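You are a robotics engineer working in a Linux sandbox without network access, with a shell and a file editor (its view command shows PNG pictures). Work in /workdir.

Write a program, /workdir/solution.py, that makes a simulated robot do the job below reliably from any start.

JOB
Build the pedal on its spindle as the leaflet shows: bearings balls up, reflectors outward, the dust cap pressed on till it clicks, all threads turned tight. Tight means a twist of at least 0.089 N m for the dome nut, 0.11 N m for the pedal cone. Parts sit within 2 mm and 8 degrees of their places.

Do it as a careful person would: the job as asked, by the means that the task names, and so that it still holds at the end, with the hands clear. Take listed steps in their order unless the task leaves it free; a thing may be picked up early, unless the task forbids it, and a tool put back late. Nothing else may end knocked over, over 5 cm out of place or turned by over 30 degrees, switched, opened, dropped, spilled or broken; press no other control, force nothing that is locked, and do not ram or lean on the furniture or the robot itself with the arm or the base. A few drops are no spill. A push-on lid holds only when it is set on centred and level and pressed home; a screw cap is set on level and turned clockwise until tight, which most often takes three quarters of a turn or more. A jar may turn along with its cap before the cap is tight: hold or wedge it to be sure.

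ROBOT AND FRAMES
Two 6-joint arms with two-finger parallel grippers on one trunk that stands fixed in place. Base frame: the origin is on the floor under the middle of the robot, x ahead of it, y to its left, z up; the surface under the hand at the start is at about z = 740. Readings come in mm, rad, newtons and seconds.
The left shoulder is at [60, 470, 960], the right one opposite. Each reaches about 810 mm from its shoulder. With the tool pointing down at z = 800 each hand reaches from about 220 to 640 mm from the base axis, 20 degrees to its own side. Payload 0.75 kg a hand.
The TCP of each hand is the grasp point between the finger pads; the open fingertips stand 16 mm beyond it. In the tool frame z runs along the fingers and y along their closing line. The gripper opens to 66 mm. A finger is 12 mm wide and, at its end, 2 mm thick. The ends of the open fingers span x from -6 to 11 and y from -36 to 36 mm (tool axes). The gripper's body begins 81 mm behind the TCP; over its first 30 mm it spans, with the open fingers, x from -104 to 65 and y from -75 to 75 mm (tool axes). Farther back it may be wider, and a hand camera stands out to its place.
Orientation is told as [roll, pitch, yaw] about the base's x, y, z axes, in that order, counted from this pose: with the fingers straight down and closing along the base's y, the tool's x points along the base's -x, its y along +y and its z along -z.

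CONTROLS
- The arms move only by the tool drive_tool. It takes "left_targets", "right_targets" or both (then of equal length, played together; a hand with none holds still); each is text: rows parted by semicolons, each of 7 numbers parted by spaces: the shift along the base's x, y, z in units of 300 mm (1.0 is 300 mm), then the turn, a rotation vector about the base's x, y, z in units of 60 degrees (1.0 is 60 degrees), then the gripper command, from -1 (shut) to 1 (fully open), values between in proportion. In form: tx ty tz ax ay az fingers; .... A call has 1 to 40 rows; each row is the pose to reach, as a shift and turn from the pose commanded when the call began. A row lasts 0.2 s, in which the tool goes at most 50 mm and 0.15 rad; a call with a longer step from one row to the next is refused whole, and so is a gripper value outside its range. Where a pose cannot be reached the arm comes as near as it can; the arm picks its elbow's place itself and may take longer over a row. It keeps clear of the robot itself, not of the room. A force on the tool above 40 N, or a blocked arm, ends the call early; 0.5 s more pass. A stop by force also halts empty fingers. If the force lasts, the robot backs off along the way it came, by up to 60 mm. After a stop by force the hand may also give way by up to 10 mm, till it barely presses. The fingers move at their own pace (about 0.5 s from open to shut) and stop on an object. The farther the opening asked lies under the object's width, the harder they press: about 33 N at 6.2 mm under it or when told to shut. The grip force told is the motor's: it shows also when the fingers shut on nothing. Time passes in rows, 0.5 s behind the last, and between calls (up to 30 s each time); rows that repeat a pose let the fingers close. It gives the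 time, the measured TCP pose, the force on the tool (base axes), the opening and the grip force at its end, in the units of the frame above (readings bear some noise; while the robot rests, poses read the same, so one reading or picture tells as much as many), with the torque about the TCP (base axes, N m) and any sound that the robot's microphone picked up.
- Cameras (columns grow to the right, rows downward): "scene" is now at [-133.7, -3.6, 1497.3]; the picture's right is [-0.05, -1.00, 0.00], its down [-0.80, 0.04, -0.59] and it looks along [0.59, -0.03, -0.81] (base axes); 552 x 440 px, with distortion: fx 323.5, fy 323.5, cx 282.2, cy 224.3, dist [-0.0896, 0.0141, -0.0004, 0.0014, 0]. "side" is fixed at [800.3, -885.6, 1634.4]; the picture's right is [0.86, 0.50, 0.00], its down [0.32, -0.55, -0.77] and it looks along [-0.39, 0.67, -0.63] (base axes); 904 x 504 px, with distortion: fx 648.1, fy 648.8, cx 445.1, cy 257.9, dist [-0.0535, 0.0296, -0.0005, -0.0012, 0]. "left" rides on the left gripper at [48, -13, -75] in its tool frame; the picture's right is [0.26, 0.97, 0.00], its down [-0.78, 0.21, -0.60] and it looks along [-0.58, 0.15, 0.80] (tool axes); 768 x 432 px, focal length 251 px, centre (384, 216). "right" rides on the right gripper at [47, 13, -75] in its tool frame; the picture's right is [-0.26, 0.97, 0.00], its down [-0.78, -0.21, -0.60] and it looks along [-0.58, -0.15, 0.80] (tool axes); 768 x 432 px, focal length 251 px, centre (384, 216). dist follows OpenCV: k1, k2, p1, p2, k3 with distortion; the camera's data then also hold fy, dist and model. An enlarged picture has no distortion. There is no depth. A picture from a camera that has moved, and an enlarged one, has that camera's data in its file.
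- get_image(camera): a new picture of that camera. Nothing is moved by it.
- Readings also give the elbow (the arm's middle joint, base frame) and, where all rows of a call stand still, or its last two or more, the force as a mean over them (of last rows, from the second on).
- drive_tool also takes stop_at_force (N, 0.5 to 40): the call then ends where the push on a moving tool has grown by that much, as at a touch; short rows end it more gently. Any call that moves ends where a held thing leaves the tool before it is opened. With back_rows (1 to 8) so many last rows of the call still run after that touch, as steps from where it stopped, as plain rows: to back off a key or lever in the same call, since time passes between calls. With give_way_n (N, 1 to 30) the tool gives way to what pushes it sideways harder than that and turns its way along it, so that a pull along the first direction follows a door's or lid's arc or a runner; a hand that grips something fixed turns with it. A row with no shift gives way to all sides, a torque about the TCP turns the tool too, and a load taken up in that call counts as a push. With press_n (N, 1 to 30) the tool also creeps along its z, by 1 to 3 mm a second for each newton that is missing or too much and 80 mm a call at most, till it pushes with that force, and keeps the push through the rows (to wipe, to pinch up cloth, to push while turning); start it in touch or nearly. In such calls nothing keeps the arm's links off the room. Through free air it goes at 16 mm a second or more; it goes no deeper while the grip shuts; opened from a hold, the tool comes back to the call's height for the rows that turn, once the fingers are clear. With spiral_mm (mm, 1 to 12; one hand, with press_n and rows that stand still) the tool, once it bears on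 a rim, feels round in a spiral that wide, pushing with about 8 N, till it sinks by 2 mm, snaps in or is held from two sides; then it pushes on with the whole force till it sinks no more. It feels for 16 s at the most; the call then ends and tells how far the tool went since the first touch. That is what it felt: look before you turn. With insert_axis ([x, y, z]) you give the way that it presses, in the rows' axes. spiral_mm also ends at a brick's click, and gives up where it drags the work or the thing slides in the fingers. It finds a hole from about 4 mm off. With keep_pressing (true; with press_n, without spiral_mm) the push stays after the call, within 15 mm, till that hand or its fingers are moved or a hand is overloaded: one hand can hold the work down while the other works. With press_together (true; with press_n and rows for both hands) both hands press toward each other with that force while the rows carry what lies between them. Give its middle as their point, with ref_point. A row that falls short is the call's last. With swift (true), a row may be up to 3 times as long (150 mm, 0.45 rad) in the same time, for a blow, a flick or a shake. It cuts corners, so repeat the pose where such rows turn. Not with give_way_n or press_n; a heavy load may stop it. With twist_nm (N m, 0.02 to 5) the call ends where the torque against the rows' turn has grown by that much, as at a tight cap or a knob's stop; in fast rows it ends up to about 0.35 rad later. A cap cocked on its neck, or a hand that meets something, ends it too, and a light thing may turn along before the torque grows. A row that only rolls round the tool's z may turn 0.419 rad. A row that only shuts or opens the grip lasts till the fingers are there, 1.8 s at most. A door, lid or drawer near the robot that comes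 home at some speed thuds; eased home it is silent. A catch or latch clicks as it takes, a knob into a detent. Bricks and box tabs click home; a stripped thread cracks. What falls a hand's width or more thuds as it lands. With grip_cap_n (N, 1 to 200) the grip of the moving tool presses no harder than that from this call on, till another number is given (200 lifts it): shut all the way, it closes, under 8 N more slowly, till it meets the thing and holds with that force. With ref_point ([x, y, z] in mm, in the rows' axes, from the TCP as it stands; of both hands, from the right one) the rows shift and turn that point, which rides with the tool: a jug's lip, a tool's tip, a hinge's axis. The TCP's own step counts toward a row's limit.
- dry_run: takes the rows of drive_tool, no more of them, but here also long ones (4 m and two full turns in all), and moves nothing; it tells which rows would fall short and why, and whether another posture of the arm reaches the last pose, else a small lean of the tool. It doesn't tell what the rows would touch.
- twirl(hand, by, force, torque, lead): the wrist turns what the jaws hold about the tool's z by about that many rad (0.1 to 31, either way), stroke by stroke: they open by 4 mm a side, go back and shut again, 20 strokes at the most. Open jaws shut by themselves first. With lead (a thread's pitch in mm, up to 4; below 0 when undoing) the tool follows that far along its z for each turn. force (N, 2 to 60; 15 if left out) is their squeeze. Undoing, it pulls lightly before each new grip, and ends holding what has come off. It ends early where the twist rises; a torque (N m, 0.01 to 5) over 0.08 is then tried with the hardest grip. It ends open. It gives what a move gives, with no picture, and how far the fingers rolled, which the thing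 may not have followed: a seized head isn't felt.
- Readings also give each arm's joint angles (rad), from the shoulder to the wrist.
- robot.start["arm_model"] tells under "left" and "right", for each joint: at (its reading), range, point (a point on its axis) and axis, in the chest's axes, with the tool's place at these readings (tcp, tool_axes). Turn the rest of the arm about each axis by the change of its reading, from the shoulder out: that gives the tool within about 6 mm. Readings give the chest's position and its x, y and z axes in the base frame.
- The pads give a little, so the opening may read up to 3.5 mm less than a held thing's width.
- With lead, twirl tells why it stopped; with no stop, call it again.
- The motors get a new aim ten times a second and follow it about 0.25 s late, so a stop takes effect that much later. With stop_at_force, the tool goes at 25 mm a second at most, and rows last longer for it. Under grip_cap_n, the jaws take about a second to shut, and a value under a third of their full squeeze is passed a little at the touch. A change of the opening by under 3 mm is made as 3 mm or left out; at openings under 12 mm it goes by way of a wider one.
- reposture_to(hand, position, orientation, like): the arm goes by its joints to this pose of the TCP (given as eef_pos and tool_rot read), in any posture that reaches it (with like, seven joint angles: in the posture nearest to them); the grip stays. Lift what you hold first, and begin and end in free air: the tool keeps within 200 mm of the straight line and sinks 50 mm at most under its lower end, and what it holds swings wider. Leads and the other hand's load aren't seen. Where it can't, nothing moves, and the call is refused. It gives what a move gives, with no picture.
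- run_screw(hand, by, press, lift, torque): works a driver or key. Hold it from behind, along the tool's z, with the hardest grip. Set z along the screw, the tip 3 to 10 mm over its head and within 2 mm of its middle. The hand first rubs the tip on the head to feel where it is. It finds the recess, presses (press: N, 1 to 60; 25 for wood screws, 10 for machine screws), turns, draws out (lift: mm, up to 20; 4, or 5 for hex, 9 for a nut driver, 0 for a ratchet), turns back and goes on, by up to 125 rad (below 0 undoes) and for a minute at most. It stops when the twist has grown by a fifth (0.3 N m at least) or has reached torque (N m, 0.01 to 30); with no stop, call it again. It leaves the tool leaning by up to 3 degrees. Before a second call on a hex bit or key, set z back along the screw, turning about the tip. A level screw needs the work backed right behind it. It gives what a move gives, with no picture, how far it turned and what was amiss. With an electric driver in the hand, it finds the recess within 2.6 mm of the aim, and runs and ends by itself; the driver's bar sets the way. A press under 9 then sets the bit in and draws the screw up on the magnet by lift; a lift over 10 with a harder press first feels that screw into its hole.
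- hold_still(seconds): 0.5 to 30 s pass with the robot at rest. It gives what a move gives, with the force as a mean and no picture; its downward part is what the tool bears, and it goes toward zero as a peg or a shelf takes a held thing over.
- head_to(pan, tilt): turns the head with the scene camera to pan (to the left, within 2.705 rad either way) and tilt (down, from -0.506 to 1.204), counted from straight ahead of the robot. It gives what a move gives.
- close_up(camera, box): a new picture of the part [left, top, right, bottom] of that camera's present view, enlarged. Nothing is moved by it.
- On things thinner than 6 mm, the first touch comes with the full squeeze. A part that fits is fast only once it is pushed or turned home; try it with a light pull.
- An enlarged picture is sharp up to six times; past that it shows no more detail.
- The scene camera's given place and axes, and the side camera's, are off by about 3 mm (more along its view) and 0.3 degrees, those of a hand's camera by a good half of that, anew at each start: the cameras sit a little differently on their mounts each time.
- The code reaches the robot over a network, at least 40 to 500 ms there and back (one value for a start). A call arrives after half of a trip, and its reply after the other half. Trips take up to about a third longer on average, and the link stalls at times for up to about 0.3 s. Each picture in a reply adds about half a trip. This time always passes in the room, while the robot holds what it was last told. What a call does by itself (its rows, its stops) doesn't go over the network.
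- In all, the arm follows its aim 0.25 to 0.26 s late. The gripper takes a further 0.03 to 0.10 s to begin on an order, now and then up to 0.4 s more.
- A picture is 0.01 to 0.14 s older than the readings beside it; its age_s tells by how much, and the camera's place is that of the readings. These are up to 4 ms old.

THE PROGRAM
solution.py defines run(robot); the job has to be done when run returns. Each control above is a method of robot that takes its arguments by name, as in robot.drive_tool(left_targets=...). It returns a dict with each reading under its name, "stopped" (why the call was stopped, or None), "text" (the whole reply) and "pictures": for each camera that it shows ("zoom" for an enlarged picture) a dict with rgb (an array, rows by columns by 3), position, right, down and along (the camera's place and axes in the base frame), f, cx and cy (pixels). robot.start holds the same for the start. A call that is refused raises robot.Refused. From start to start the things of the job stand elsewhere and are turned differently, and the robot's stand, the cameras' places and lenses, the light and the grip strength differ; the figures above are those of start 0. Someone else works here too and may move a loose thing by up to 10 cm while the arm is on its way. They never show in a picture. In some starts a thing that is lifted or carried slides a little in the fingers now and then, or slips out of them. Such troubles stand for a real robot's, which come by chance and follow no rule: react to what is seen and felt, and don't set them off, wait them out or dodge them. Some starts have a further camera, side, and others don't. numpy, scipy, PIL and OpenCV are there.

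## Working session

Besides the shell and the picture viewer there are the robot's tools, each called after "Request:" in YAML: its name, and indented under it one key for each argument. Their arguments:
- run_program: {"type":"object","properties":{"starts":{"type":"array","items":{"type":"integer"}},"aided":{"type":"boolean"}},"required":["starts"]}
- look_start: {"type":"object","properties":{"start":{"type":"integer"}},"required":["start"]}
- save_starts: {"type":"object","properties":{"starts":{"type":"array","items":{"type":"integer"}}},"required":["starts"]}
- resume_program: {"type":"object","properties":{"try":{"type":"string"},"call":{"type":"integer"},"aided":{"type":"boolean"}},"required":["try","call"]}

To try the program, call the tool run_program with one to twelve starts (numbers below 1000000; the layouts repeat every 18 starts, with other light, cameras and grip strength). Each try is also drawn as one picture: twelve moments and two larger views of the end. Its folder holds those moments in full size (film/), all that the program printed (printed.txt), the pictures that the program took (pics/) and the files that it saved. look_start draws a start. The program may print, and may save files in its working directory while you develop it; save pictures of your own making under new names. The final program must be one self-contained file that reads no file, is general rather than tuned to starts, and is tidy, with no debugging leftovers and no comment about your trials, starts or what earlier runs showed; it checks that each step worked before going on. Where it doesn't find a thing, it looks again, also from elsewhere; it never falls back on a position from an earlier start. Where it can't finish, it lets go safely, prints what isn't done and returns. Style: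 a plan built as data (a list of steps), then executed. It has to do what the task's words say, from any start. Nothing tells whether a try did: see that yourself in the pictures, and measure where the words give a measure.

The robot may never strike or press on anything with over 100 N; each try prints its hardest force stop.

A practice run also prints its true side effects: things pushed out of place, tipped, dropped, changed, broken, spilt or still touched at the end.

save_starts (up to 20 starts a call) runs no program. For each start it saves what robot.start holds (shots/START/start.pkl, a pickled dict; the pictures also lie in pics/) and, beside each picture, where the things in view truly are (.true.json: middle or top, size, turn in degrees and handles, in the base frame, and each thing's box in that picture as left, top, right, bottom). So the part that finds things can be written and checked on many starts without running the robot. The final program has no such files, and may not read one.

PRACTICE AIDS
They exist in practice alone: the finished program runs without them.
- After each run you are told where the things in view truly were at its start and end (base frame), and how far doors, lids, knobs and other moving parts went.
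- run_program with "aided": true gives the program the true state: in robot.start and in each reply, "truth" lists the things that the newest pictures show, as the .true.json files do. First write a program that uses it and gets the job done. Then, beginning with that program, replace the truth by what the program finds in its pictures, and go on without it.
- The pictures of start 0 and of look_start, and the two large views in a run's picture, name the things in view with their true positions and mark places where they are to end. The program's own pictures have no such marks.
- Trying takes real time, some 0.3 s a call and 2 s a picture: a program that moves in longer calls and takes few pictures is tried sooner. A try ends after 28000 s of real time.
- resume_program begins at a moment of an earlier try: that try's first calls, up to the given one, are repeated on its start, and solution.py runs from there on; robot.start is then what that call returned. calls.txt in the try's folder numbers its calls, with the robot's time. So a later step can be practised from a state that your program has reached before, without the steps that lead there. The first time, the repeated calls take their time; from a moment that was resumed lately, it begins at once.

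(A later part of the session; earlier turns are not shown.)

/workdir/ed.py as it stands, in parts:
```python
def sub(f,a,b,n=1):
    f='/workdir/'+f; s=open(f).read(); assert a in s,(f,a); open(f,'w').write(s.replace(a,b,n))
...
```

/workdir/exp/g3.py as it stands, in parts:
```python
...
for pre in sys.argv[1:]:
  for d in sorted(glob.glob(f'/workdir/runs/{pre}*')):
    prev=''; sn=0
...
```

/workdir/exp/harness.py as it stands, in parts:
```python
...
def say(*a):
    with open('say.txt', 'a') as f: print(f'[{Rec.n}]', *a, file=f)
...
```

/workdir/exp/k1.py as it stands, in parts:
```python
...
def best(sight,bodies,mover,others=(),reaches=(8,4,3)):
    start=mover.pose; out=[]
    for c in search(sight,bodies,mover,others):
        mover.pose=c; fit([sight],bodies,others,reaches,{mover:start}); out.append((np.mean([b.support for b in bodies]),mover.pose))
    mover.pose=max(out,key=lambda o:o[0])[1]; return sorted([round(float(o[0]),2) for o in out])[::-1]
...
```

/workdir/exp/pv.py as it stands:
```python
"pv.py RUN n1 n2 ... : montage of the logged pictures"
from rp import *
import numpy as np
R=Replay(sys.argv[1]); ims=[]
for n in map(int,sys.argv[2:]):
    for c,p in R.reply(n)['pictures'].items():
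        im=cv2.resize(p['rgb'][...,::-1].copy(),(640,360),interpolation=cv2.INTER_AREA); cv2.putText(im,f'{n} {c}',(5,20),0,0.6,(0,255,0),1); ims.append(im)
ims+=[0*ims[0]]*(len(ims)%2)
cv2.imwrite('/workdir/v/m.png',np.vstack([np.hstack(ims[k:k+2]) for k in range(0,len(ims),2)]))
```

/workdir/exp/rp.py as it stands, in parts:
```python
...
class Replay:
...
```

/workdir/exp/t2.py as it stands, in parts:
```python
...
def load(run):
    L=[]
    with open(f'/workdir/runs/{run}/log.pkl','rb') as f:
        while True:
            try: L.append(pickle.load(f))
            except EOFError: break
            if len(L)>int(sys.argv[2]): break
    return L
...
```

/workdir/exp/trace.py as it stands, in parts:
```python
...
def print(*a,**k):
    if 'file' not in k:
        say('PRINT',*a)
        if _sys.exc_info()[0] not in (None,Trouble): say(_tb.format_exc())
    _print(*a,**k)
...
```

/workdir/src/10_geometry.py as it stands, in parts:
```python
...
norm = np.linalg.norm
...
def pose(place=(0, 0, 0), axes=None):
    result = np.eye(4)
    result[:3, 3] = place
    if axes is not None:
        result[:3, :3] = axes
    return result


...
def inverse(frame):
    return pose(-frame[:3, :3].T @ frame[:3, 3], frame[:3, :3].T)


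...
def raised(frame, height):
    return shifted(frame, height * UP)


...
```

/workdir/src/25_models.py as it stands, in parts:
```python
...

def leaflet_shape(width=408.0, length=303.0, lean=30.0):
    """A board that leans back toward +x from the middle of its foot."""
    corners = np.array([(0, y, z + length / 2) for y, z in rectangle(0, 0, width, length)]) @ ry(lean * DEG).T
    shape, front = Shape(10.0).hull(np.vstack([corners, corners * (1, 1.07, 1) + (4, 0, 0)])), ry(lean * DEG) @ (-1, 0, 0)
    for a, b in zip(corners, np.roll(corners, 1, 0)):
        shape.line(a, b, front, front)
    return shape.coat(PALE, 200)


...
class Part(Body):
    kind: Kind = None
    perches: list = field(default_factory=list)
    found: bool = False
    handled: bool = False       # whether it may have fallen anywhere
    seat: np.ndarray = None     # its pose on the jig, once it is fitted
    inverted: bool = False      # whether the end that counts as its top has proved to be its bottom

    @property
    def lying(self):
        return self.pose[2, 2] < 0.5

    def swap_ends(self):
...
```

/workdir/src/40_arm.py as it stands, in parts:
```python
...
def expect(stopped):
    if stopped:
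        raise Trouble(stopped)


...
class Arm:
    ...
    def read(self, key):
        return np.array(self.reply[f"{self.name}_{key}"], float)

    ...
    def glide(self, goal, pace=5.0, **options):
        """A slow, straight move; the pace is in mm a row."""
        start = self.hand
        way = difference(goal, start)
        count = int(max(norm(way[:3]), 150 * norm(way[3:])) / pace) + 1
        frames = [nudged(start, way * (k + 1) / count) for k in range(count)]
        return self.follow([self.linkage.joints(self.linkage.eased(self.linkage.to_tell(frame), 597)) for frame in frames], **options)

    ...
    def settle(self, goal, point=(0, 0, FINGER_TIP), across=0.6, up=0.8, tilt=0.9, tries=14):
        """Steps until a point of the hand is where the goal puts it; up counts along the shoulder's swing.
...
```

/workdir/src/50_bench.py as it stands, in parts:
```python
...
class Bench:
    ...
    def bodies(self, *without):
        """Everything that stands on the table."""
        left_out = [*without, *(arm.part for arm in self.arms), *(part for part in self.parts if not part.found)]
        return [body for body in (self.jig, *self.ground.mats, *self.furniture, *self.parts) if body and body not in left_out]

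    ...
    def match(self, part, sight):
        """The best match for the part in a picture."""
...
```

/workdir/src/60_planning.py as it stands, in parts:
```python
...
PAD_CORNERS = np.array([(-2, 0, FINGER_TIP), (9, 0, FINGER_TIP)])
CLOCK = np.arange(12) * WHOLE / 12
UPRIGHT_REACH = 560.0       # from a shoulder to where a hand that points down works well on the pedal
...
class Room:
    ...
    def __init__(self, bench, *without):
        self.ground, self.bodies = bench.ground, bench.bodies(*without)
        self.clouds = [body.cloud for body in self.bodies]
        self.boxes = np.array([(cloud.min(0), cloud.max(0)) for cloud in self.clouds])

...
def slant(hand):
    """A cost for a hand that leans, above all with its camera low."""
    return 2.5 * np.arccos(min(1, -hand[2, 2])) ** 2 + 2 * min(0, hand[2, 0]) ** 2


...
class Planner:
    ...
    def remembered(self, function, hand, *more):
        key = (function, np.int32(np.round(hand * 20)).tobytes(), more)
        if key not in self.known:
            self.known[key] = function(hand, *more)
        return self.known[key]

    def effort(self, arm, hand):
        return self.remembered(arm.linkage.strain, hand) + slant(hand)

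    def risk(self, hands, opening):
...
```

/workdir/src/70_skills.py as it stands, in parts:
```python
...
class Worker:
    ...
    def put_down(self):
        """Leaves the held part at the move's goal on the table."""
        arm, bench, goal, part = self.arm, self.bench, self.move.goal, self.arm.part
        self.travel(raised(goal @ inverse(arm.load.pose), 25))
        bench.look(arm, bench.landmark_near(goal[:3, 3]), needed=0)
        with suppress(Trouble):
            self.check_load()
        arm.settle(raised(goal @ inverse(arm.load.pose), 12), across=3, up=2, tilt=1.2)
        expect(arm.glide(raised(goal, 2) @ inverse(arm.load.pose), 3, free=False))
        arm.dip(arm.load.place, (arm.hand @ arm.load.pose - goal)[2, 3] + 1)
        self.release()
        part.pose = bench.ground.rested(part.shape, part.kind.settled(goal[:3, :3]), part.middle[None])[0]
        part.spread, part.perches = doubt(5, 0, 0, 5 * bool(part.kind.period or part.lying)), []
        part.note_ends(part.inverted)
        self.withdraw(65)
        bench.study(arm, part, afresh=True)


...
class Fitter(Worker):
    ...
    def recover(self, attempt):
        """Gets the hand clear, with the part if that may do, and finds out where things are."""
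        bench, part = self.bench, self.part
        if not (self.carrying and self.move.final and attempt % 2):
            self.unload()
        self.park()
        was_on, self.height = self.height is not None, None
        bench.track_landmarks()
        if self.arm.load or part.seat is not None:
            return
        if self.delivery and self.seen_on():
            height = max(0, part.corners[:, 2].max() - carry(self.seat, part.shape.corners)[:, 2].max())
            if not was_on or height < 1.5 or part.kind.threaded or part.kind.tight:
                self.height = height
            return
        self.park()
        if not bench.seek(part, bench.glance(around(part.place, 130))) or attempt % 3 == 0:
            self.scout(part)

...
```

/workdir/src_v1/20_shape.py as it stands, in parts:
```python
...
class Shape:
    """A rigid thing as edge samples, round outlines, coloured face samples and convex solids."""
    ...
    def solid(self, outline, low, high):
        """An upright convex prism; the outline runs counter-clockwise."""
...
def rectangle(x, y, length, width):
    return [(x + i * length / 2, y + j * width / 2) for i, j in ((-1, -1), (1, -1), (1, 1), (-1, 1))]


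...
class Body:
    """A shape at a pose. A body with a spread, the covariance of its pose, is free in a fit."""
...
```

```bash
cd /workdir && sed -n '/^class Sight/,/^def fit/p' src/30_fit.py | grep -n -A22 "def likeness" ; grep -n "STEEL =\|PALE =\|AMBER =\|BLUE =\|GLOSS =\|DARK =\|BRASS =\|BLACK =" -B1 -A1 src/*.py | cut -c1-220; grep -n -A5 "def barrel_shape" src/25_models.py; sed -n 376,400p runs/044_start108/say.txt | cut -c1-150; cat exp/dump.py; cat exp/u1.py
```

```text
35:    def likeness(self, body, others=(), weights=None):
36-        """How well the last picture has the body's colours, from 0 to 1; a map may weigh its pixels."""
37-        picture = self.pictures[-1]
38-        points, materials = self.faces(body, others)
39-        pixels = self.pixels(picture, points)
40-        fits = picture.lookup(picture.colours, materials, pixels) * (1 if weights is None else picture.lookup(weights, 0, pixels))
41-        return fits.sum() / (picture.shows(pixels, -1).sum() + 0.5)
42-
43-    def brightness(self, points, bodies):
44-        """The last picture's log brightness at those of the points that are in plain view."""
45-        picture = self.pictures[-1]
46-        pixels = self.pixels(picture, points)
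47-        columns, rows = np.int32(pixels[picture.shows(pixels) & ~self.hidden(points, bodies)]).T
48-        return cv2.GaussianBlur(picture.light.mean(2), (0, 0), 2)[rows, columns]
49-
50-    def hidden(self, points, bodies):
51-        hidden = np.zeros(len(points), bool)
52-        for body in {id(b): b for b in bodies}.values():
53-            hidden |= body.hides(points, self.pose[:3, 3])
54-        local = carry(inverse(self.pose), points)
55-        for rider in self.riders:
56-            hidden |= rider.hides(local, np.zeros(3))
57-        return hidden
src/25_models.py-2-
src/25_models.py:3:WOOD, RED, GREEN, BLUE, BRASS, AMBER, GLOSS, PALE, BLACK, STEEL = range(10)
src/25_models.py-4-# Log brightness, red over green and green over blue against the table's wood; then how far each strays.
100:def barrel_shape(radius=8.94, hole=5.4, height=66.0, bevel=0.45, mouth=0.8):
101-    shape = Shape(2.0).lathe(0, 0, [(radius, 0), (radius, height - bevel), (radius - bevel, height)], (0.7, 2, 0))
102-    shape.solids.pop()
103-    for z in (6, 24, 42, 60):
104-        shape.ring_patch(0, 0, z, radius, STEEL, 0)
105-    return shape.circle(0, 0, height - mouth, hole, weight=2).ring_patch(0, 0, height, 7.3, PALE)
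[332]   refit barrel 0.29 [-0.1 0.5 -0.7 -1.9 -0.8 -0.0]
[332]   refit barrel 0.29 [-0.2 0.6 -2.1 -2.3 -1.1 -0.0]
[332]   refit barrel 0.22 [0.1 -0.0 0.5 -3.1 -1.4 -0.0]
[332]   refit barrel 0.19 [-0.0 0.2 -0.9 -2.2 -1.0 -0.0]
[332]   refit barrel 0.19 [0.1 0.1 -0.4 -0.8 -0.3 0.0]
[332]   SEATED 0.6 from 84 barrel 0.79 [0.3 0.2 -1.1 0.4 0.3 0.0] TRUE [1 0 78] tilt 0 yaw -150
[333]   glide [0.1 0.4 0.4 0.1 0.1 -0.0] F [-15 27 -10] 33.1
[335]  look jig 0.78 [0.4 -0.0 0.3 0.0 0.1 -0.1]
[335]   refit barrel 0.86 [0.3 0.1 0.1 0.3 0.2 0.0]
[335]   SEATED 0.2 from 0 barrel 0.86 [0.3 0.1 0.1 0.3 0.2 0.0] TRUE [1 0 78] tilt 0 yaw -150
[336]   travel [300 480 1010] miss [0 -0 0 0 -0 0] cpu 0.0
[337]   bands [-0.1 -3.5 1.8 -0.6 -0.9 1.0 -0.1 2.9 2.4 -2.0 -0.2 0.5]
[337] ===== 6 fit the first tread block real 450 cpu 46
[337] PLAN tread block: left w24.0 pitch10 pick lean10 az58 put lean10 az-85 at [306 -37 785] final=True cost 0.8 cpu 0.0
[338]   bands [-0.1 -3.5 1.8 -0.6 -0.9 1.0 -0.1 2.9 2.4 -2.0 -0.2 0.5]
[339]   travel [374 135 881] miss [-1 -0 -0 0 -0 -0] cpu 0.0
[341]  look mat 0.78 [-0.5 1.5 -0.3 0.3 -0.4 -0.0]
[341]   refit tread block 0.87 [-0.6 1.6 0.4 0.2 -0.3 0.4]
[342]   glide [0.8 -0.2 0.1 -0.2 -0.1 0.2] F [1 -4 5] 32.2
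[344]  look mat 0.79 [0.3 -1.0 -0.1 0.0 -0.2 -0.1]
[344]   refit tread block 0.79 [-0.3 -1.2 0.0 -0.0 -0.2 -0.1]
[344]   settle 0 [0.1 0.0 -1.7 -0.3 -0.1 0.2]
[345]   glide [0.1 0.1 0.3 -0.3 -0.0 -0.0] F [2 -4 5] 32.2
[347]  look mat 0.84 [0.5 -0.1 -0.2 0.0 -0.1 -0.0]
[347]   refit tread block 0.79 [0.0 -0.2 0.1 -0.0 -0.0 -0.2]
"replays runs with their own program and dumps the worker before each look of interest: dumps/RUN/N_method.pkl"
from rp import *
for run in sys.argv[1:]:
    d=f'/workdir/dumps/{run}'; os.system(f'rm -rf {d}'); os.makedirs(d); os.chdir(d)
    G={'__name__':'__main__'}; exec(compile(open(f'/workdir/runs/{run}/solution.py').read(),'sol','exec'),G)
    G['_draw']=lambda *a,**k:None
    def rec(s,name,kw,r):
        if 'truth' in r: G['Rec'].truth=r['truth']
        if G['Rec'].n>1800: raise KeyError
    G['Rec']._rec=rec
    def dumper(name):
        def f(w,*a,**k):
            b=getattr(w,'bench',w)
            for arm in b.arms: arm.reply={k:v for k,v in arm.reply.items() if k!='pictures'}
            with open(f"{G['Rec'].n:04d}_{name}.pkl",'wb') as f: G['_P'](f).dump((w,a,k))
        return f
    for c,name in(('Fitter','inspect'),('Fitter','unseated'),('Worker','travel'),('Bench','study'),('Bench','track_landmarks'),('Fitter','recover')): G['_wrap'](G[c],name,dumper(name))
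    G['run'](Replay(run))
exec(open('/workdir/exp/off.py').read())
w,a,k,robot=undump(sys.argv[1])
r=Bench.refit
def refit(b,s,p,*a,**k):
    o=r(b,s,p,*a,**k); print(round(o.support,2),(difference(o.pose,w.seat)*K6).round(1),round(s.likeness(o,b.bodies(p)),2)); return o
Bench.refit=refit
print(w.unseated(*a,**k),w.is_on(w.part.pose,2))
```

```bash
cd /workdir/exp && python3 pv.py 044_start108 312 322 332 331
```

```text
(no output)
```

View /workdir/v/m.png

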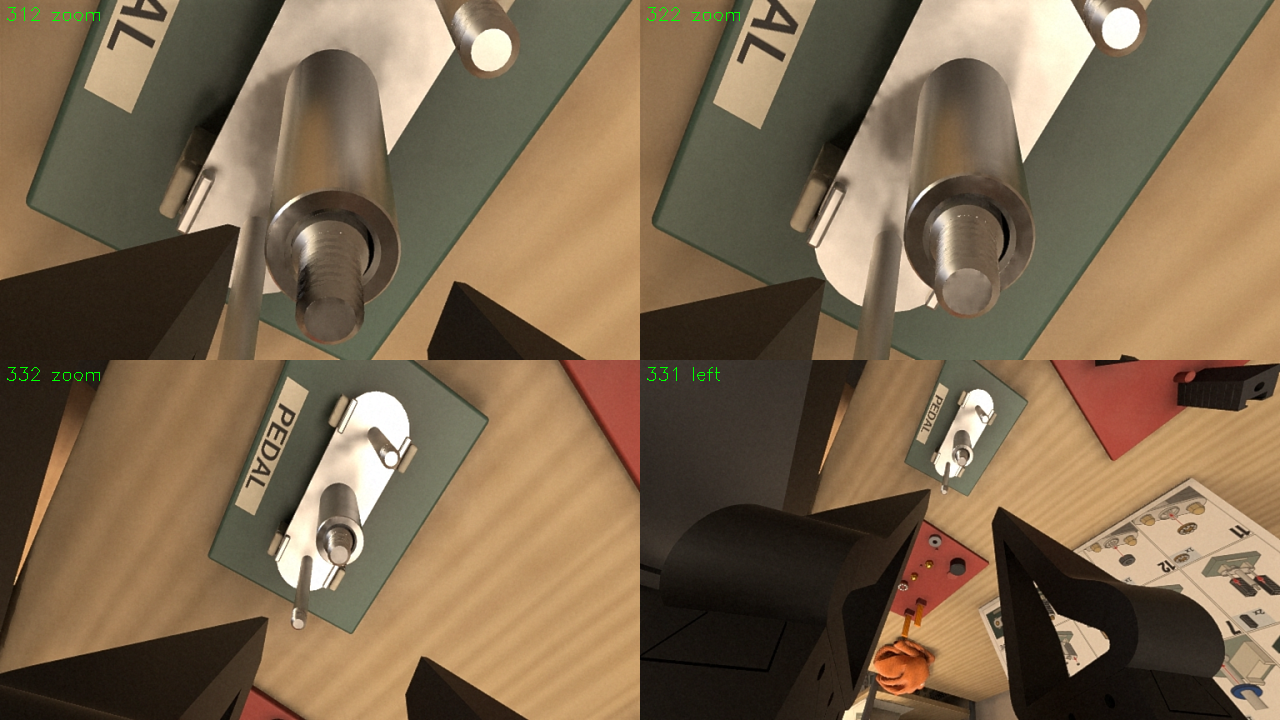

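```bash
cd /workdir && sed -n 1,12p src/25_models.py; sed -n 1,75p src/30_fit.py; cat exp/off.py
```

```text
# ---------------------------------------------------------------- the kit

WOOD, RED, GREEN, BLUE, BRASS, AMBER, GLOSS, PALE, BLACK, STEEL = range(10)
# Log brightness, red over green and green over blue against the table's wood; then how far each strays.
MATERIALS = np.array([
    [0.00, 0.00, 0.00, 0.30, 0.05, 0.05], [-0.38, 0.45, -0.15, 0.35, 0.10, 0.08],
    [-0.40, -0.30, -0.14, 0.35, 0.08, 0.07], [-0.26, -0.59, -0.70, 0.40, 0.20, 0.20],
    [-0.50, 0.24, 0.35, 0.45, 0.16, 0.25], [-0.55, 0.41, 0.75, 0.40, 0.13, 0.25],
    [-0.10, 0.30, 0.50, 0.45, 0.19, 0.60], [0.00, -0.09, -0.19, 0.45, 0.08, 0.06],
    [-1.25, -0.07, -0.20, 0.55, 0.12, 0.10], [-0.35, -0.03, -0.15, 0.50, 0.11, 0.07]], np.float32)
TABLE = 740.0
MAT = np.array([249.6, 189.6, 9.0])
# ---------------------------------------------------------------- fitting shapes to pictures

class Picture:
    """An undistorted picture with maps of its edges."""

    def __init__(self, data):
        self.rgb, self.f, self.centre = data["rgb"], data["f"], np.array([data["cx"], data["cy"]])
        self.size = np.array(self.rgb.shape[1::-1])
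        u, _, vt = np.linalg.svd(np.array([data["right"], data["down"], data["along"]]).T)
        self.told = pose(data["position"], u @ vt)
        self.light = np.log(self.rgb.astype(np.float32) + 20)
        self.tensor = self._tensor(self.light, 1.1)
        self.responses = {}

    @staticmethod
    def _tensor(light, blur):
        smooth = cv2.GaussianBlur(light, (0, 0), blur)
        gx, gy = (cv2.Sobel(smooth, cv2.CV_32F, i, 1 - i, scale=1 / 8) for i in (1, 0))
        return np.dstack([(gx * gx).sum(2), (gx * gy).sum(2), (gy * gy).sum(2)])

    @staticmethod
    def _strength(tensor, nx, ny):
        """The contrast of edges whose normal is near (nx, ny)."""
        across = tensor[..., 0] * nx * nx + 2 * tensor[..., 1] * nx * ny + tensor[..., 2] * ny * ny
        along = tensor[..., 0] + tensor[..., 2] - across
        return np.sqrt(np.maximum(across - 5 * along, 0))

    @cached_property
    def colours(self):
        """For each material, how well each pixel fits it, from 0 to 1; a rim of zeros is added."""
        features = self.light @ np.float32([[1 / 3, 1, 0], [1 / 3, -1, 1], [1 / 3, 0, -1]]) - np.float32([5.05, 0.15, 0.25])
        wood = features[np.all(abs(features) < (0.7, 0.15, 0.14), axis=2)]
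        features -= np.median(np.vstack([wood[::9], np.zeros((500, 3))]), axis=0)
        odds = np.array([np.exp(-0.5 * np.sum(((features - m[:3]) / m[3:]) ** 2, 2)) for m in MATERIALS])
        rivals = odds[WOOD] + odds[RED] + 0.02
        return np.pad([odd / (rivals + odd * (material > RED)) for material, odd in enumerate(odds)], ((0, 0), (1, 1), (1, 1)))

    def lookup(self, maps, layers, pixels, shrink=1):
        """Values at these pixels in maps that have a rim and may be shrunken."""
        spots = np.clip((pixels + 0.5) / shrink + 1, 0, np.array(maps.shape[:0:-1]) - 1).astype(int)
        return maps[layers, spots[..., 1], spots[..., 0]]

    def project(self, points):
        """Pixels of points in the camera's axes."""
        return self.f * points[..., :2] / np.maximum(points[..., 2:], 1e-3) + self.centre

    def ray(self, pixels):
        pixels = np.asarray(pixels, float)
        return np.concatenate([(pixels - self.centre) / self.f, np.ones(pixels.shape[:-1] + (1,))], -1)

    def shows(self, pixels, margin=3):
        return np.all((pixels > margin) & (pixels < self.size - 1 - margin), axis=-1)

    def crossings(self, pixels, normals, reach, keep=5):
        """Offsets along the normals, and clearness from 0 to 1, of the best edges near each pixel."""
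        offsets = np.arange(-reach - 1, reach + 2, dtype=float)
        tangents = normals[:, ::-1] * [1, -1]
        tensor = 0
        for aside in (-2, 0, 2):
            spots = (pixels + aside * tangents)[:, None] + offsets[:, None] * normals[:, None]
            tensor = tensor + cv2.remap(self.tensor, spots.astype(np.float32), None, cv2.INTER_LINEAR) / 3
        profile = self._strength(tensor, normals[:, :1], normals[:, 1:])
        before, here, after = profile[:, :-2], profile[:, 1:-1], profile[:, 2:]
        clear = np.where((here > before) & (here >= after), here ** 2 / (here ** 2 + 0.03 ** 2), 0)
        fine = offsets[1:-1] + np.clip(0.5 * (after - before) / np.maximum(2 * here - before - after, 1e-6), -0.5, 0.5)
        best = np.argsort(-clear * np.exp(-0.5 * (fine / reach) ** 2), axis=1)[:, :keep]
        return np.take_along_axis(fine, best, 1), np.take_along_axis(clear, best, 1)

    def response(self, shrink):
        """For eight directions, how much an edge near each pixel of a shrunken picture stands out."""
        if shrink not in self.responses:
            small = cv2.resize(self.light, None, fx=1 / shrink, fy=1 / shrink, interpolation=cv2.INTER_AREA)
            tensor, layers = self._tensor(small, 0.8), []
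            for angle in np.arange(8) * np.pi / 8:
                strength = self._strength(tensor, float(np.cos(angle)), float(np.sin(angle)))
"offline access to the dumps with the current src"
import os; os.environ["OPENBLAS_NUM_THREADS"]="1"
import sys; sys.path.insert(0,'/workdir/exp')
exec(open('/workdir/exp/dev.py').read())
from rp import Replay
K6=np.array([1,1,1,57.3,57.3,57.3])
_OBJ={n:v for n,v in list(globals().items()) if isinstance(v,Kind)}; _OBJ.update({n+'.s':v.shape for n,v in list(_OBJ.items())}); _OBJ.update({f'mat{i}':k[0] for i,k in enumerate(KIT)})
_R={}
def undump(path):
    if not path.startswith('/'): path='/workdir/dumps/'+path
    run=path.split('/')[-2]; n=int(os.path.basename(path)[:4])
    if run not in _R: _R.clear(); _R[run]=Replay(run)
    robot=_R[run]; robot.n=n
    class U(pickle.Unpickler):
        def persistent_load(s,n): return robot if n=='robot' else _OBJ.get(n) or globals()[n]
    w,a,k=U(open(path,'rb')).load()
    return w,a,k,robot
def truth(robot,word,n=None):
    n=n or robot.n
    for m in range(n,-1,-1):
        t=[t for t in robot.L.get(m,{}).get('truth',[]) if word in t['name']]
        if t: return m,t
class _Trial(Fitter): pass
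```

```bash
cd /workdir/exp && python3 - <<'E'
s=open('dump.py').read()
s=s.replace("    G['run'](Replay(run))","""    G['_wrap'](G['Sight'],'likeness',None,lambda s,r,st,b,*a,**k: sys._getframe(2).f_code.co_name=='unseated' and G['say'](f"LIKE {b.name} {b.support:.2f} {r:.2f} level {sys._getframe(2).f_locals['level']:.0f}"))
    G['run'](Replay(run))""")
open('dump.py','w').write(s)
E
rm -rf ../dumps/039* ../dumps/04[012]*; cat two.sh; (python3 dump.py 044_start108 044_start109 044_start110 044_start111 044_start112 044_start123 > /tmp/d1.txt 2>&1 &) ; (python3 dump.py 044_start113 044_start115 044_start117 044_start119 044_start121 044_start124 > /tmp/d2.txt 2>&1 &) ; sleep 5; cd ..; grep -h -B3 -A3 "held thing left" runs/044_start1{08,09,10,11,12,13}/say.txt | cut -c1-140 | head -70
```

```text
#!/bin/bash
# two.sh "cmd1" "cmd2": both at once
timeout 560 bash -c "$1" > /tmp/a.txt 2>&1 & timeout 560 bash -c "$2" > /tmp/b.txt 2>&1; wait; cat /tmp/a.txt /tmp/b.txt
[24]   settle 3 [-0.4 -0.4 0.4 -0.2 0.3 0.3]
[25]   fingers 12.2 -> 21.4 31.1N [-0.5 -0.2 -0.2 -0.2 0.0 0.0]
[26]   glide [3.6 -0.9 0.4 0.2 0.5 -1.1] F [2 -13 -1] 21.4 push -4 z 25.3
[27]   ! drive_tool stopped in row 6 (right hand): the held thing left the tool; the commanded pose is now the measured one
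[27]   glide [1.5 -6.2 -1.8 -0.4 0.8 -0.8] F [-2 -1 0] 12.0 push -4 z 27.5
[28]   fingers 29.2 -> 29.0 0.1N [0.1 -0.5 -0.1 -0.1 0.0 0.0]
[29]   glide [0.6 0.8 3.7 0.3 -0.1 -0.1] F [8 11 -6] 29.0
--
[937]   roll 0.86 q6 -0.833 tw 0.06 12.0 
[938]   roll 0.86 q6 0.016 tw 0.17 12.0 
[939]   roll 0.86 q6 0.886 tw 0.16 12.8 
[940]   ! drive_tool stopped in row 13 (right hand): the held thing left the tool; the commanded pose is now the measured one
[940]   roll 0.86 q6 1.374 tw -0.03 0.0 stopped in row 13 (right hand): the held thing left the tool; the commanded pose is now the measured
[940]   stroke True turns 6.22 [-11.0 1.2 -0.6] TRUE [-1 32 123] tilt 0 yaw 129
[941]   fingers 0.0 -> 0.0 10.9N [-1.3 -0.7 -2.1 -0.2 0.0 0.1]
[941]   NOTE tighten False 0.01 TRUE [-1 32 123] tilt 0 yaw 129
--
[49]   settle 2 [0.2 -0.0 -0.4 -0.2 -0.1 0.1]
[50]   fingers 12.2 -> 21.4 28.5N [0.2 -0.2 0.6 -0.0 0.0 -0.0]
[51]   glide [-6.2 -5.1 -1.0 -0.1 0.6 -0.6] F [24 -8 -4] 21.4 push -4 z 28.4
[52]   ! drive_tool stopped in row 6 (left hand): the held thing left the tool; the commanded pose is now the measured one
[52]   glide [-24.2 3.1 -12.0 0.8 0.7 -0.6] F [-14 13 3] 11.9 push -4 z 39.3
[53]   fingers 29.2 -> 29.0 0.1N [5.3 2.9 1.0 -0.0 0.1 0.6]
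[54]   glide [-6.2 -4.2 6.8 -0.4 -0.4 -0.5] F [7 -11 -5] 29.0
--
[89]  look jig 0.81 [0.2 0.3 0.2 0.0 -0.1 0.0]
[93]   settle 4 [0.2 0.6 0.6 -0.1 0.4 -0.0]
[94]   fingers 12.2 -> 21.4 27.7N [0.1 -0.0 0.1 0.1 0.1 0.0]
[95]   ! drive_tool stopped in row 7 (right hand): the held thing left the tool; the commanded pose is now the measured one
[95]   glide [-2.5 0.6 -3.6 -0.3 1.0 -1.1] F [3 3 -2] 12.9 push -4 z 29.4
[96]   fingers 29.2 -> 29.0 0.0N [0.3 -0.3 -0.1 -0.1 -0.1 0.1]
[97]   glide [0.5 2.2 0.4 0.2 -0.0 -0.2] F [-4 -1 -8] 29.0
--
[113]  look jig 0.82 [0.2 -0.0 -0.2 0.0 -0.0 0.1]
[118]   settle 5 [0.7 -0.2 -0.1 0.0 -0.4 0.2]
[119]   fingers 12.2 -> 21.4 29.5N [-0.2 -0.0 0.1 0.1 0.0 -0.1]
[120]   ! drive_tool stopped in row 7 (right hand): the held thing left the tool; the commanded pose is now the measured one
[120]   glide [-7.8 5.0 -5.0 -0.1 1.2 -0.5] F [-11 -8 -0] 12.2 push -4 z 31.5
[121]   fingers 29.2 -> 29.0 0.1N [0.7 -0.7 -0.6 -0.2 -0.1 0.1]
[122]   glide [-3.4 2.8 3.5 0.4 -0.3 -0.0] F [-1 0 -7] 29.0
--
[59]   settle 1 [-0.0 0.3 0.6 0.1 0.5 0.1]
[60]   fingers 12.2 -> 21.2 30.3N [-0.1 0.0 0.2 0.0 -0.0 0.1]
[61]   glide [-8.3 -4.0 -0.6 0.0 1.1 0.1] F [23 -6 -6] 20.8 push -4 z 26.5
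[62]   ! drive_tool stopped in row 1 (left hand): the held thing left the tool; the commanded pose is now the measured one
[62]   glide [-20.2 -5.7 -4.0 0.1 0.8 1.1] F [-0 3 -0] 12.4 push -4 z 30.0
[63]   fingers 29.2 -> 29.6 0.0N [0.8 -0.4 0.5 -0.3 0.2 0.2]
[64]   glide [1.5 -2.2 5.3 -0.3 -0.6 -0.0] F [9 -10 -5] 29.6
--
[24]   settle 3 [0.7 -0.4 0.3 -0.2 0.1 -0.3]
[25]   fingers 12.2 -> 21.2 31.1N [-0.0 -0.4 -0.2 -0.1 0.0 0.1]
[26]   glide [-11.3 8.1 -3.1 0.6 1.0 0.5] F [22 3 -8] 21.6 push -4 z 29.0
[27]   ! drive_tool stopped in row 7 (right hand): the held thing left the tool; the commanded pose is now the measured one
[27]   glide [-6.3 -1.4 -12.1 -1.0 1.1 0.3] F [-2 -2 1] 11.9 push -4 z 38.0
[28]   fingers 29.2 -> 28.8 0.1N [-0.3 0.7 0.8 -0.0 -0.3 0.1]
[29]   glide [0.5 1.5 3.3 0.2 0.1 -0.3] F [6 14 -5] 29.2
--
[27]   settle 3 [0.1 -0.1 0.4 0.2 0.1 0.1]
[28]   fingers 12.2 -> 21.4 31.4N [-0.1 0.5 -0.2 0.0 0.1 0.1]
[29]   glide [-5.6 -3.6 -2.4 0.1 0.4 -0.6] F [20 -15 -8] 21.5 push -4 z 28.1
[30]   ! drive_tool stopped in row 7 (left hand): the held thing left the tool; the commanded pose is now the measured one
[30]   glide [-14.6 4.5 -15.0 1.0 1.4 -0.1] F [-6 11 3] 12.0 push -4 z 40.7
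[31]   fingers 29.2 -> 29.0 0.1N [1.5 0.1 1.1 0.1 0.3 -0.1]
[32]   glide [-2.1 -1.5 6.5 -0.3 -0.2 -0.3] F [6 -12 -5] 29.0
--
[28]   settle 3 [0.5 -0.3 -0.0 0.0 -0.3 0.1]
[29]   fingers 12.2 -> 21.4 26.0N [-0.1 -0.2 0.0 -0.0 -0.0 0.0]
[30]   glide [-5.8 -4.8 -5.5 -0.1 0.5 -0.4] F [20 -0 -6] 21.4 push -4 z 32.1
[31]   ! drive_tool stopped in row 1 (left hand): the held thing left the tool; the commanded pose is now the measured one
[31]   glide [-32.4 -7.1 -8.8 0.4 0.5 -0.9] F [1 -1 0] 12.5 push -4 z 35.4
```

```bash
cd /workdir && cat > _e.py <<'E'
from ed import *
sub('src/25_models.py','''def leaflet_shape(''','''def guard_shape():
    """The space over the platform that the robot keeps its grippers out of."""
    return Shape(12.0).solid(rectangle(108, 0, 100, 1300), 834, 890)


def leaflet_shape(''',1)
sub('src/25_models.py','''    found: bool = False
''','''    snags: list = field(default_factory=list)       # the hand's poses at the mishaps with it
    found: bool = False
''',1)
sub('src/60_planning.py','''CLOCK = np''','''GUARD = Body(guard_shape(), pose())
CLOCK = np''',1)
sub('src/60_planning.py','bench.ground, bench.bodies(*without)','bench.ground, [*bench.bodies(*without), GUARD]',1)
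sub('src/60_planning.py','''        return self.remembered(arm.linkage.strain, hand) + slant(hand)
''','''        """A cost for an awkward pose, or one like those that went wrong."""
        again = sum(np.exp(-(norm((hand - snag) * (50, 50, 50, 1)) / 40) ** 2) for snag in self.part.snags)
        return self.remembered(arm.linkage.strain, hand) + slant(hand) + 1.5 * again
''',1)
sub('src/70_skills.py','''        bench, part = self.bench, self.part
        if not (self.carrying and''','''        bench, part = self.bench, self.part
        part.snags.append(self.arm.hand)
        if not (self.carrying and''',1)
sub('src/70_skills.py','''        arm.settle(raised(goal @ inverse(arm.load.pose), 12), across=3, up=2, tilt=1.2)
        expect(arm.glide(raised(goal, 2) @ inverse(arm.load.pose), 3, free=False))
''','''        expect(arm.glide(raised(goal, 7) @ inverse(arm.load.pose)))
        arm.settle(raised(goal, 5) @ inverse(arm.load.pose), arm.load.place, across=3, up=1.5, tilt=0.8)
''',1)
E
python3 _e.py; ./build.sh; cat exp/p7.py; grep -n "class Body" -A45 src/20_shape.py
```

```text
2671 solution.py
"planner on every step's snapshot of some runs"
exec(open('/workdir/exp/off.py').read())
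import glob,re
def snap(path):
    class U(pickle.Unpickler):
        def persistent_load(s,n): return None if n=='robot' else _OBJ.get(n) or globals()[n]
    return U(open(path,'rb')).load()[0]
for d in sorted(glob.glob(f'/workdir/runs/{sys.argv[1]}*')):
    out=[]; t0=time.process_time()
    for m in re.finditer(r'\[(\d+)\] ===== (\d+) ',open(d+'/say.txt').read()):
        st=int(m[2]); step=PLAN[st]
        if st<2: continue
        b=snap(f'{d}/snap_{m[1]}.pkl'); part=step.worker(b,step).part
        try: v=Planner(b,part).next_move(b.jig.pose@step.seat,step.depth); out.append(f'{st}{v.arm.name[0]}{v.pitch/DEG:.0f}{"c" if v.grip.cant else ""}/{v.cost:.0f}{"" if v.final else "R"}')
        except Trouble: out.append(f'{st}FAIL')
    print(d[-2:],*out,round(time.process_time()-t0))
196:class Body:
197-    """A shape at a pose. A body with a spread, the covariance of its pose, is free in a fit."""
198-    shape: Shape
199-    pose: np.ndarray
200-    spread: np.ndarray = None
201-    name: str = ""
202-    support: float = 0.0
203-
204-    def moved(self, frame=None, spread=None):
205-        return Body(self.shape, self.pose if frame is None else frame, spread, self.name, self.support)
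206-
207-    def hides(self, points, eye):
208-        back = inverse(self.pose)
209-        return self.shape.hides(carry(back, points), carry(back, eye))
210-
211-    def gap(self, points):
212-        return self.shape.gap(carry(inverse(self.pose), points))
213-
214-    @property
215-    def cloud(self):
216-        return carry(self.pose, self.shape.cloud)
217-
218-    @property
219-    def corners(self):
220-        return carry(self.pose, self.shape.corners)
221-
222-    @property
223-    def middle(self):
224-        return carry(self.pose, self.shape.bounds[0])
225-
226-    def surroundings(self, margin):
227-        return np.vstack([self.corners + way for way in around((0, 0, 0), margin)])
228-
229-    @property
230-    def place(self):
231-        return self.pose[:3, 3]
232-
233-
```

```bash
cd /workdir && echo "Part.snags=[]" >> exp/off.py && cat > exp/mg.py <<'E'
"mg.py NNN..: margins of the visual supports by step"
import re,glob,sys,collections,numpy as np
S=collections.defaultdict(list)
for pre in sys.argv[1:]:
  for d in sorted(glob.glob(f'/workdir/runs/{pre}*')):
    step=0; best={}
    for l in open(d+'/say.txt'):
        m=re.match(r'\[(\d+)\] ===== (\d+)',l)
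        if m: step=int(m[2])
        m=re.match(r'\[(\d+)\] +(inhand|look|refit) ([a-z ]+) (\d\.\d\d)',l)
        if m and m[3] not in('mat','mount'):
            k=(step,m[2],m[3],int(m[1])); best[k]=max(best.get(k,0),float(m[4]))
    for k,v in best.items(): S[k[:3]].append((v,d[-12:].split('/')[-1].replace('_start',':'),k[3]))
for k in sorted(S):
    v=sorted(S[k]); a=np.array([x[0] for x in v])
    lim={'look':0.5,'inhand':0.5,'refit':0.55}[k[1]]
    if (a<lim).any(): print(*k,len(a),f'med {np.median(a):.2f} low {(a<lim).sum()} in {len({x[1] for x in v if x[0]<lim})}:',*[f'{x[0]:.2f}@{x[1]}/{x[2]}' for x in v[:3]])
E
python3 exp/mg.py 043 044
```

```text
3 inhand bearing 176 med 0.69 low 2 in 1: 0.48@043:95/205 0.49@043:95/220 0.50@043:95/224
4 refit studded plate 125 med 0.80 low 10 in 7: 0.05@043:93/862 0.11@043:97/236 0.17@044:115/249
6 refit studded plate 97 med 0.68 low 8 in 6: 0.38@043:91/367 0.42@043:90/311 0.47@043:91/377
7 refit studded plate 107 med 0.72 low 4 in 4: 0.49@044:109/467 0.49@044:117/466 0.51@043:95/457
7 refit tread block 168 med 0.86 low 1 in 1: 0.41@043:99/398 0.61@043:103/455 0.64@044:115/473
8 look jig 128 med 0.79 low 1 in 1: 0.30@044:113/445 0.64@043:105/472 0.65@043:105/458
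9 look jig 135 med 0.82 low 1 in 1: 0.49@044:113/529 0.67@044:113/539 0.73@044:110/572
9 refit reflector 134 med 0.83 low 2 in 2: 0.13@044:123/466 0.40@043:105/647 0.62@043:101/501
10 refit studded plate 198 med 0.55 low 96 in 18: 0.00@043:103/585 0.00@043:106/475 0.00@043:106/483
11 refit outer plate 91 med 0.71 low 3 in 3: 0.44@044:110/661 0.52@044:109/697 0.54@043:91/620
12 refit outer plate 93 med 0.71 low 5 in 4: 0.47@044:110/721 0.47@044:113/687 0.52@044:117/688
13 look jig 302 med 0.81 low 3 in 1: 0.15@044:113/747 0.40@044:113/744 0.41@044:113/735
14 look jig 361 med 0.81 low 1 in 1: 0.41@044:113/951 0.58@044:113/947 0.66@043:90/936
14 refit dome nut 351 med 0.81 low 1 in 1: 0.54@044:113/1060 0.57@044:113/1067 0.62@044:113/1057
14 refit outer plate 89 med 0.74 low 1 in 1: 0.53@043:106/803 0.60@044:124/872 0.62@044:112/840
16 inhand cone 148 med 0.68 low 1 in 1: 0.49@043:92/1251 0.55@044:113/1264 0.56@044:113/1259
16 refit cone 396 med 0.72 low 2 in 2: 0.13@043:97/1292 0.25@044:113/1208 0.57@043:92/1235
```

```bash
cd /workdir && python3 exp/lint.py x | head -40; sleep 500; ls dumps; wc -l dumps/044*/say.txt; cat /tmp/d1.txt /tmp/d2.txt
```

```text
UNUSED on_level
UNUSED run
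UNUSED wrap
044_start108
044_start109
044_start110
044_start113
044_start115
044_start117
  1468 dumps/044_start108/say.txt
  1508 dumps/044_start109/say.txt
  1016 dumps/044_start110/say.txt
  1535 dumps/044_start113/say.txt
  1527 dumps/044_start115/say.txt
   371 dumps/044_start117/say.txt
  7425 total
```

```bash
cd /workdir && cat src/10_geometry.py; grep -ln "on_level\|wrap(" exp/*.py | tr '\n' ' '; cat src/45_finding.py
```

```text
"""Builds the bicycle pedal on its spindle.

Things are found by fitting models of their edges to the pictures. The two mats and the jig
serve as landmarks that tell where a hand really is, and each part is steered onto its place by
eye. Lengths are in mm and angles in rad; a pose is a 4 x 4 matrix.
"""
import itertools
from contextlib import suppress
from dataclasses import dataclass, field, replace
from functools import cache, cached_property

import cv2
import numpy as np
from scipy.linalg import block_diag
from scipy.spatial import ConvexHull, KDTree
from scipy.spatial.transform import Rotation

# ---------------------------------------------------------------- geometry

UP = np.array([0.0, 0.0, 1.0])
TOOL_DOWN = np.diag([-1.0, 1.0, -1.0])
DEG = np.pi / 180
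norm = np.linalg.norm


def unit(v):
    return v / np.maximum(norm(v, axis=-1, keepdims=True), 1e-9)


def turn(vector):
    return cv2.Rodrigues(np.asarray(vector, float))[0]


def turn_vector(matrix):
    return Rotation.from_matrix(matrix).as_rotvec()


def rx(a):
    c, s = np.cos(a), np.sin(a)
    return np.array([[1, 0, 0], [0, c, -s], [0, s, c]])


def ry(a):
    c, s = np.cos(a), np.sin(a)
    return np.array([[c, 0, s], [0, 1, 0], [-s, 0, c]])


def rz(a):
    c, s = np.cos(a), np.sin(a)
    return np.array([[c, -s, 0], [s, c, 0], [0, 0, 1]])


def pose(place=(0, 0, 0), axes=None):
    result = np.eye(4)
    result[:3, 3] = place
    if axes is not None:
        result[:3, :3] = axes
    return result


def upright(x, y, z, yaw=0.0):
    return pose((x, y, z), rz(yaw))


def inverse(frame):
    return pose(-frame[:3, :3].T @ frame[:3, 3], frame[:3, :3].T)


def carry(frame, points):
    """Points of a frame, told in its parent's axes."""
    return np.asarray(points, float) @ frame[:3, :3].T + frame[:3, 3]


def nudged(frame, twist):
    """The frame shifted by twist[:3] and turned about its own origin by twist[3:]."""
    return pose(frame[:3, 3] + twist[:3], turn(twist[3:]) @ frame[:3, :3])


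def shifted(frame, shift):
    return pose(frame[:3, 3] + shift, frame[:3, :3])


def raised(frame, height):
    return shifted(frame, height * UP)


def difference(frame, origin):
    """The twist that nudges origin into frame."""
    return np.r_[frame[:3, 3] - origin[:3, 3], turn_vector(frame[:3, :3] @ origin[:3, :3].T)]


def yaw_of(frame):
    return np.arctan2(frame[1, 0] - frame[0, 1], frame[0, 0] + frame[1, 1])


def tilt_of(frame):
    return np.arccos(np.clip(frame[2, 2], -1, 1))


def wrap(angle, period=2 * np.pi):
    return (angle + period / 2) % period - period / 2


def heading(angle):
    return np.array([np.cos(angle), np.sin(angle), 0.0])


def tool_axes(azimuth, lean=0.0):
    """Fingers down and closing level; they lean toward the azimuth, away from the camera."""
    return rz(azimuth) @ ry(-lean) @ TOOL_DOWN


def around(point, radius):
    return np.asarray(point) + radius * np.vstack([np.eye(3), -np.eye(3)])


def box(length, width, height):
    """The corners of a box that stands on the origin."""
    return np.array(list(itertools.product((-length / 2, length / 2), (-width / 2, width / 2), (0, height))))


def swing(start, end):
    """The shortest turn from one direction to another."""
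    across = np.cross(start, end)
    return turn(unit(across) * np.arctan2(norm(across), np.dot(start, end)))


def swung(frame, axis, direction):
    """The frame turned the shortest way that brings one of its axes to the direction."""
    return pose(frame[:3, 3], swing(frame[:3, axis], direction) @ frame[:3, :3])


exp/c2.py exp/e7.py exp/m1.py exp/nut2.py exp/trace.py # ---------------------------------------------------------------- finding things

class Ground:
    """The table with the mats on it."""

    bodies = ()     # what else it is made of

    def __init__(self, mats=()):
        self.mats = list(mats)

    def spots(self, pitch):
        """A grid over it, as far as the arms reach."""
        return np.mgrid[190:700:pitch, -620:620:pitch, TABLE:TABLE + 1].reshape(3, -1).T

    def beyond(self, points):
        """The level way from the nearest mat to each point."""
        ways = np.full(np.shape(points), 1e4)
        for mat in self.mats:
            local = carry(inverse(mat.pose), points)
            way = (local - np.clip(local, -MAT / 2, MAT / 2)) * (1, 1, 0) @ mat.pose[:3, :3].T
            ways = np.where((norm(way, axis=-1) < norm(ways, axis=-1))[..., None], way, ways)
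        return ways

    def height(self, points):
        return TABLE + MAT[2] * (norm(self.beyond(points), axis=-1) == 0)

    def rested(self, shape, axes, spots):
        """Poses of the shape as it lies, turned so, at each spot; over the edge of a mat it leans."""
        corners = shape.corners @ axes.T
        foot = corners[corners[:, 2] < corners[:, 2].min() + 1]
        middle = np.r_[(corners.min(0) + corners.max(0))[:2] / 2, corners[:, 2].min()]
        ways = self.beyond(spots)
        distances, spans = norm(ways, axis=1), (unit(ways) @ (foot - middle).T).max(1)
        slopes = ((distances > 0) & (distances < spans)) * np.minimum(0.75, MAT[2] / np.maximum(distances + spans, 1))
        turns = Rotation.from_rotvec(np.cross(UP, unit(ways)) * np.arcsin(slopes)[:, None]).as_matrix()
        frames = np.tile(np.eye(4), (len(spots), 1, 1))
        frames[:, :3, :3] = turns @ axes
        frames[:, :3, 3] = np.c_[spots[:, :2], self.height(spots) + spans * slopes] - turns @ middle
        return frames


class Ledges(Ground):
    """The level faces of the jig and the pedal, on which a part may land."""

    def __init__(self, bodies):
        super().__init__()
        self.bodies = bodies

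    def spots(self, pitch):
        grid = carry(self.bodies[0].pose, np.mgrid[-65:66:pitch, -48:49:pitch, 0:1].reshape(3, -1).T)
        grid = np.vstack([grid + level * UP for level in LEDGES])
        under, over = (np.min([body.gap(grid + rise * UP) for body in self.bodies], axis=0) for rise in (-0.5, 2))
        return grid[(under < 0) & (over > 1.5)]

    def height(self, points):
        return points[:, 2]


class Finder:
    """Looks for shapes all over one picture, outside what is known already."""

    def __init__(self, sight, ground, known, fallen=False):
        self.sight, self.picture, self.ground, self.known, self.fallen = sight, sight.pictures[-1], ground, list(known), fallen
        self.open = np.ones((1, *self.picture.colours.shape[1:]), np.float32)
        for body in self.known:
            if body not in (*ground.mats, *ground.bodies):
                pixels = np.clip(sight.pixels(self.picture, body.corners), -5000, 5000)
                cv2.fillConvexPoly(self.open[0], cv2.convexHull(np.int32(pixels + 1.5)), 0.2)
        edges = [sight.samples(body, self.picture, self.known)[1:3] for body in (*ground.mats, *ground.bodies) if fallen]
        self.edges = KDTree(np.vstack([(1e4, 1e4)] + [pixels + normals[:, ::-1] * (k, -k) for pixels, normals in edges for k in range(-6, 7, 3)]))

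    def spots(self, pitch):
        grid = self.ground.spots(pitch)
        return grid[self.picture.shows(self.sight.pixels(self.picture, grid))]

    def rate(self, shape, frames, pitch):
        """Rough scores for poses that are all turned about alike."""
        sight, picture = self.sight, self.picture
        body = Body(shape, pose(frames[:, :3, 3].mean(0), frames[0, :3, :3]))
        views = (inverse(sight.pose) @ frames @ inverse(body.pose))[:, :3].astype(np.float32)

        def pixels_of(points, chosen):
            return picture.project(np.float32(np.c_[points, np.ones(len(points))]) @ views[chosen].transpose(0, 2, 1))

        points, materials = sight.faces(body)
        pixels = pixels_of(points, slice(None))
        openness = picture.lookup(self.open, 0, pixels)
        scores = (picture.lookup(picture.colours, materials, pixels) * openness).sum(1) / (len(points) + 0.5)
        best = np.argsort(-scores)[:1 + len(frames) // 6]
        points, _, normals, weights, _ = sight.samples(body, picture)
        some = slice(None, None, 1 + len(points) // 120)
        shrink = int(np.clip(0.6 * pitch * picture.f / norm(body.place - sight.pose[:3, 3]), 2, 8))
        edges = picture.edginess(pixels_of(points[some], best), normals[some], shrink) @ weights[some] / (weights[some].sum() + 1)
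        scores[best] = scores[best] + 4 * np.maximum(edges, 0) * (0.3 + scores[best])
        return scores

    def starts(self, shape, rest, period, pitch, keep):
        """The best few distinct poses of the shape in one way of lying."""
        spots, rough, chosen = self.spots(pitch), [], []
        count = int(period * norm(np.ptp(shape.corners @ rest.T, axis=0)[:2]) / 3 / pitch) + 1
        for yaw in np.arange(count if len(spots) else 0) * period / count:
            frames = self.ground.rested(shape, rz(yaw) @ rest, spots)
            scores = self.rate(shape, frames, pitch)
            rough += [(scores[k], frames[k].copy()) for k in np.argsort(-scores)[:60]]
        marks = shape.corners[::1 + len(shape.corners) // 12]
        for _, frame in sorted(rough, key=lambda entry: -entry[0]):
            if len(chosen) < keep and all(norm(carry(frame, marks) - carry(other, marks), axis=1).mean() > 1.7 * pitch for other in chosen):
                chosen.append(frame)
        return chosen

    def find(self, shape, period, sides=(), perches=()):
        """The shape at its likeliest pose: on one of the perches, else upright, on one of its sides or, if it has fallen, leaning."""
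        for body in (self.refine(shape, frame, 1.0) for frame in perches):
            if body.support > 0.36 and self.sight.likeness(body, self.known, self.open) > 0.3:
                return replace(body, support=body.support + 0.2)
        pitch = 2.0 + norm(shape.corners[:, :2], axis=1).max() / 16
        groups = [self.starts(shape, np.eye(3), period, pitch, 9)] + [self.starts(shape, side, WHOLE, pitch, 4) for side in sides]
        bodies = [self.refine(shape, frame, pitch) for frame in sum(groups, [])]
        level = [(frame, (0, 0)) for frame in sum(groups, [])]
        leant = [(frame, tilt) for group in groups[:2] for frame in group[:3] for tilt in polygon(0, 0, 0.7, 6) if self.fallen]
        for starts, enough in ((level, 0.7), (leant, 0.55)):
            if self.ground.mats and max([body.support for body in bodies], default=0) < enough:
                bodies += [self.refine(shape, self.propped(Body(shape, frame), tilt), pitch, askew=True) for frame, tilt in starts]
        bodies.sort(key=lambda body: -body.support)
        return next((body for body in bodies if not self.clashes(body)), Body(shape, pose()))

    def propped(self, body, tilt):
        """The body's pose when it is tilted by this level turn and lifted clear, at the same place in the picture."""
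        other = body.moved(pose(body.middle, turn([*tilt, 0])) @ pose(-body.middle) @ body.pose)
        ray, sunk = self.sight.pose[:3, 3] - body.middle, body.corners[:, 2].min() - other.corners[:, 2].min()
        frames = [shifted(other.pose, ray / ray[2] * (sunk + rise)) for rise in (0, 3, 6, 9, 12)]
        return next((frame for frame in frames if not self.clashes(body.moved(frame))), frames[0])

    def refine(self, shape, frame, pitch, askew=False):
        swing = pitch / norm(np.ptp(carry(frame, shape.corners), axis=0)[:2]) * 2 / DEG
        body = Body(shape, frame, doubt(pitch, 3, 12, swing) if askew else doubt(pitch, 0.2, 0.2, swing))
        settle_on(self.sight, [body], body, self.known, keep=2)
        body.spread = fit([self.sight], [body], self.known, (3,), {body: frame})[body]
        body.support *= self.credit(body) * (0.9 if askew else 1)
        return body

    def credit(self, body):
        """Near 1 if the body is in view, has its colours and edges of its own, and stands out against the ground."""
        picture, pixels = self.picture, self.sight.pixels(self.picture, body.cloud)
        in_view = np.mean(picture.shows(pixels) & ~self.sight.hidden(body.cloud, self.known))
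        ways = np.array(polygon(0, 0, 1, 24))
        rim = pixels[np.argmax(ways @ pixels.T, 1)] + 4 * ways
        rim = np.vstack([rim, (rim + np.roll(rim, 1, 0)) / 2])
        bare = picture.lookup(picture.colours, WOOD, rim) + picture.lookup(picture.colours, RED, rim)
        apart = 1 if self.ground.bodies else np.maximum(bare, 0.7 - picture.lookup(self.open, 0, rim)).mean()
        own = self.edges.query(self.sight.samples(body, picture)[1])[0] > 2.5
        return np.prod(np.minimum(1, (0.3 + in_view, 0.35 + apart, 0.2 + own.sum() / (len(own) + 1)))) * (0.3 + 0.7 * self.sight.likeness(body, self.known, self.open))

    def clashes(self, body):
        core = np.vstack([body.cloud, (body.cloud + body.middle) / 2])
        return any(np.mean(other.gap(core) < -0.3) > 0.12 for other in self.known)

    def foreign(self):
        """Spots that show neither bare table nor a known thing, and all that lie beyond the table's near edge."""
        colours, spots = self.picture.colours, self.spots(6)
        plain = cv2.medianBlur(np.uint8(colours[WOOD] + colours[RED] + (self.open[0] < 1) > 0.3), 5)
        odd = self.picture.lookup(plain[None], 0, self.sight.pixels(self.picture, spots)) == 0
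        standing = np.vstack([body.corners for body in self.known])
        halves = (spots @ way < (standing @ way).min() - margin for way in map(heading, np.arange(-25, 26) * DEG) for margin in range(0, 220, 4))
        return spots[odd | max(halves, key=lambda half: np.sum(odd[half & (spots[:, 0] > 220)] - 0.3))]
```

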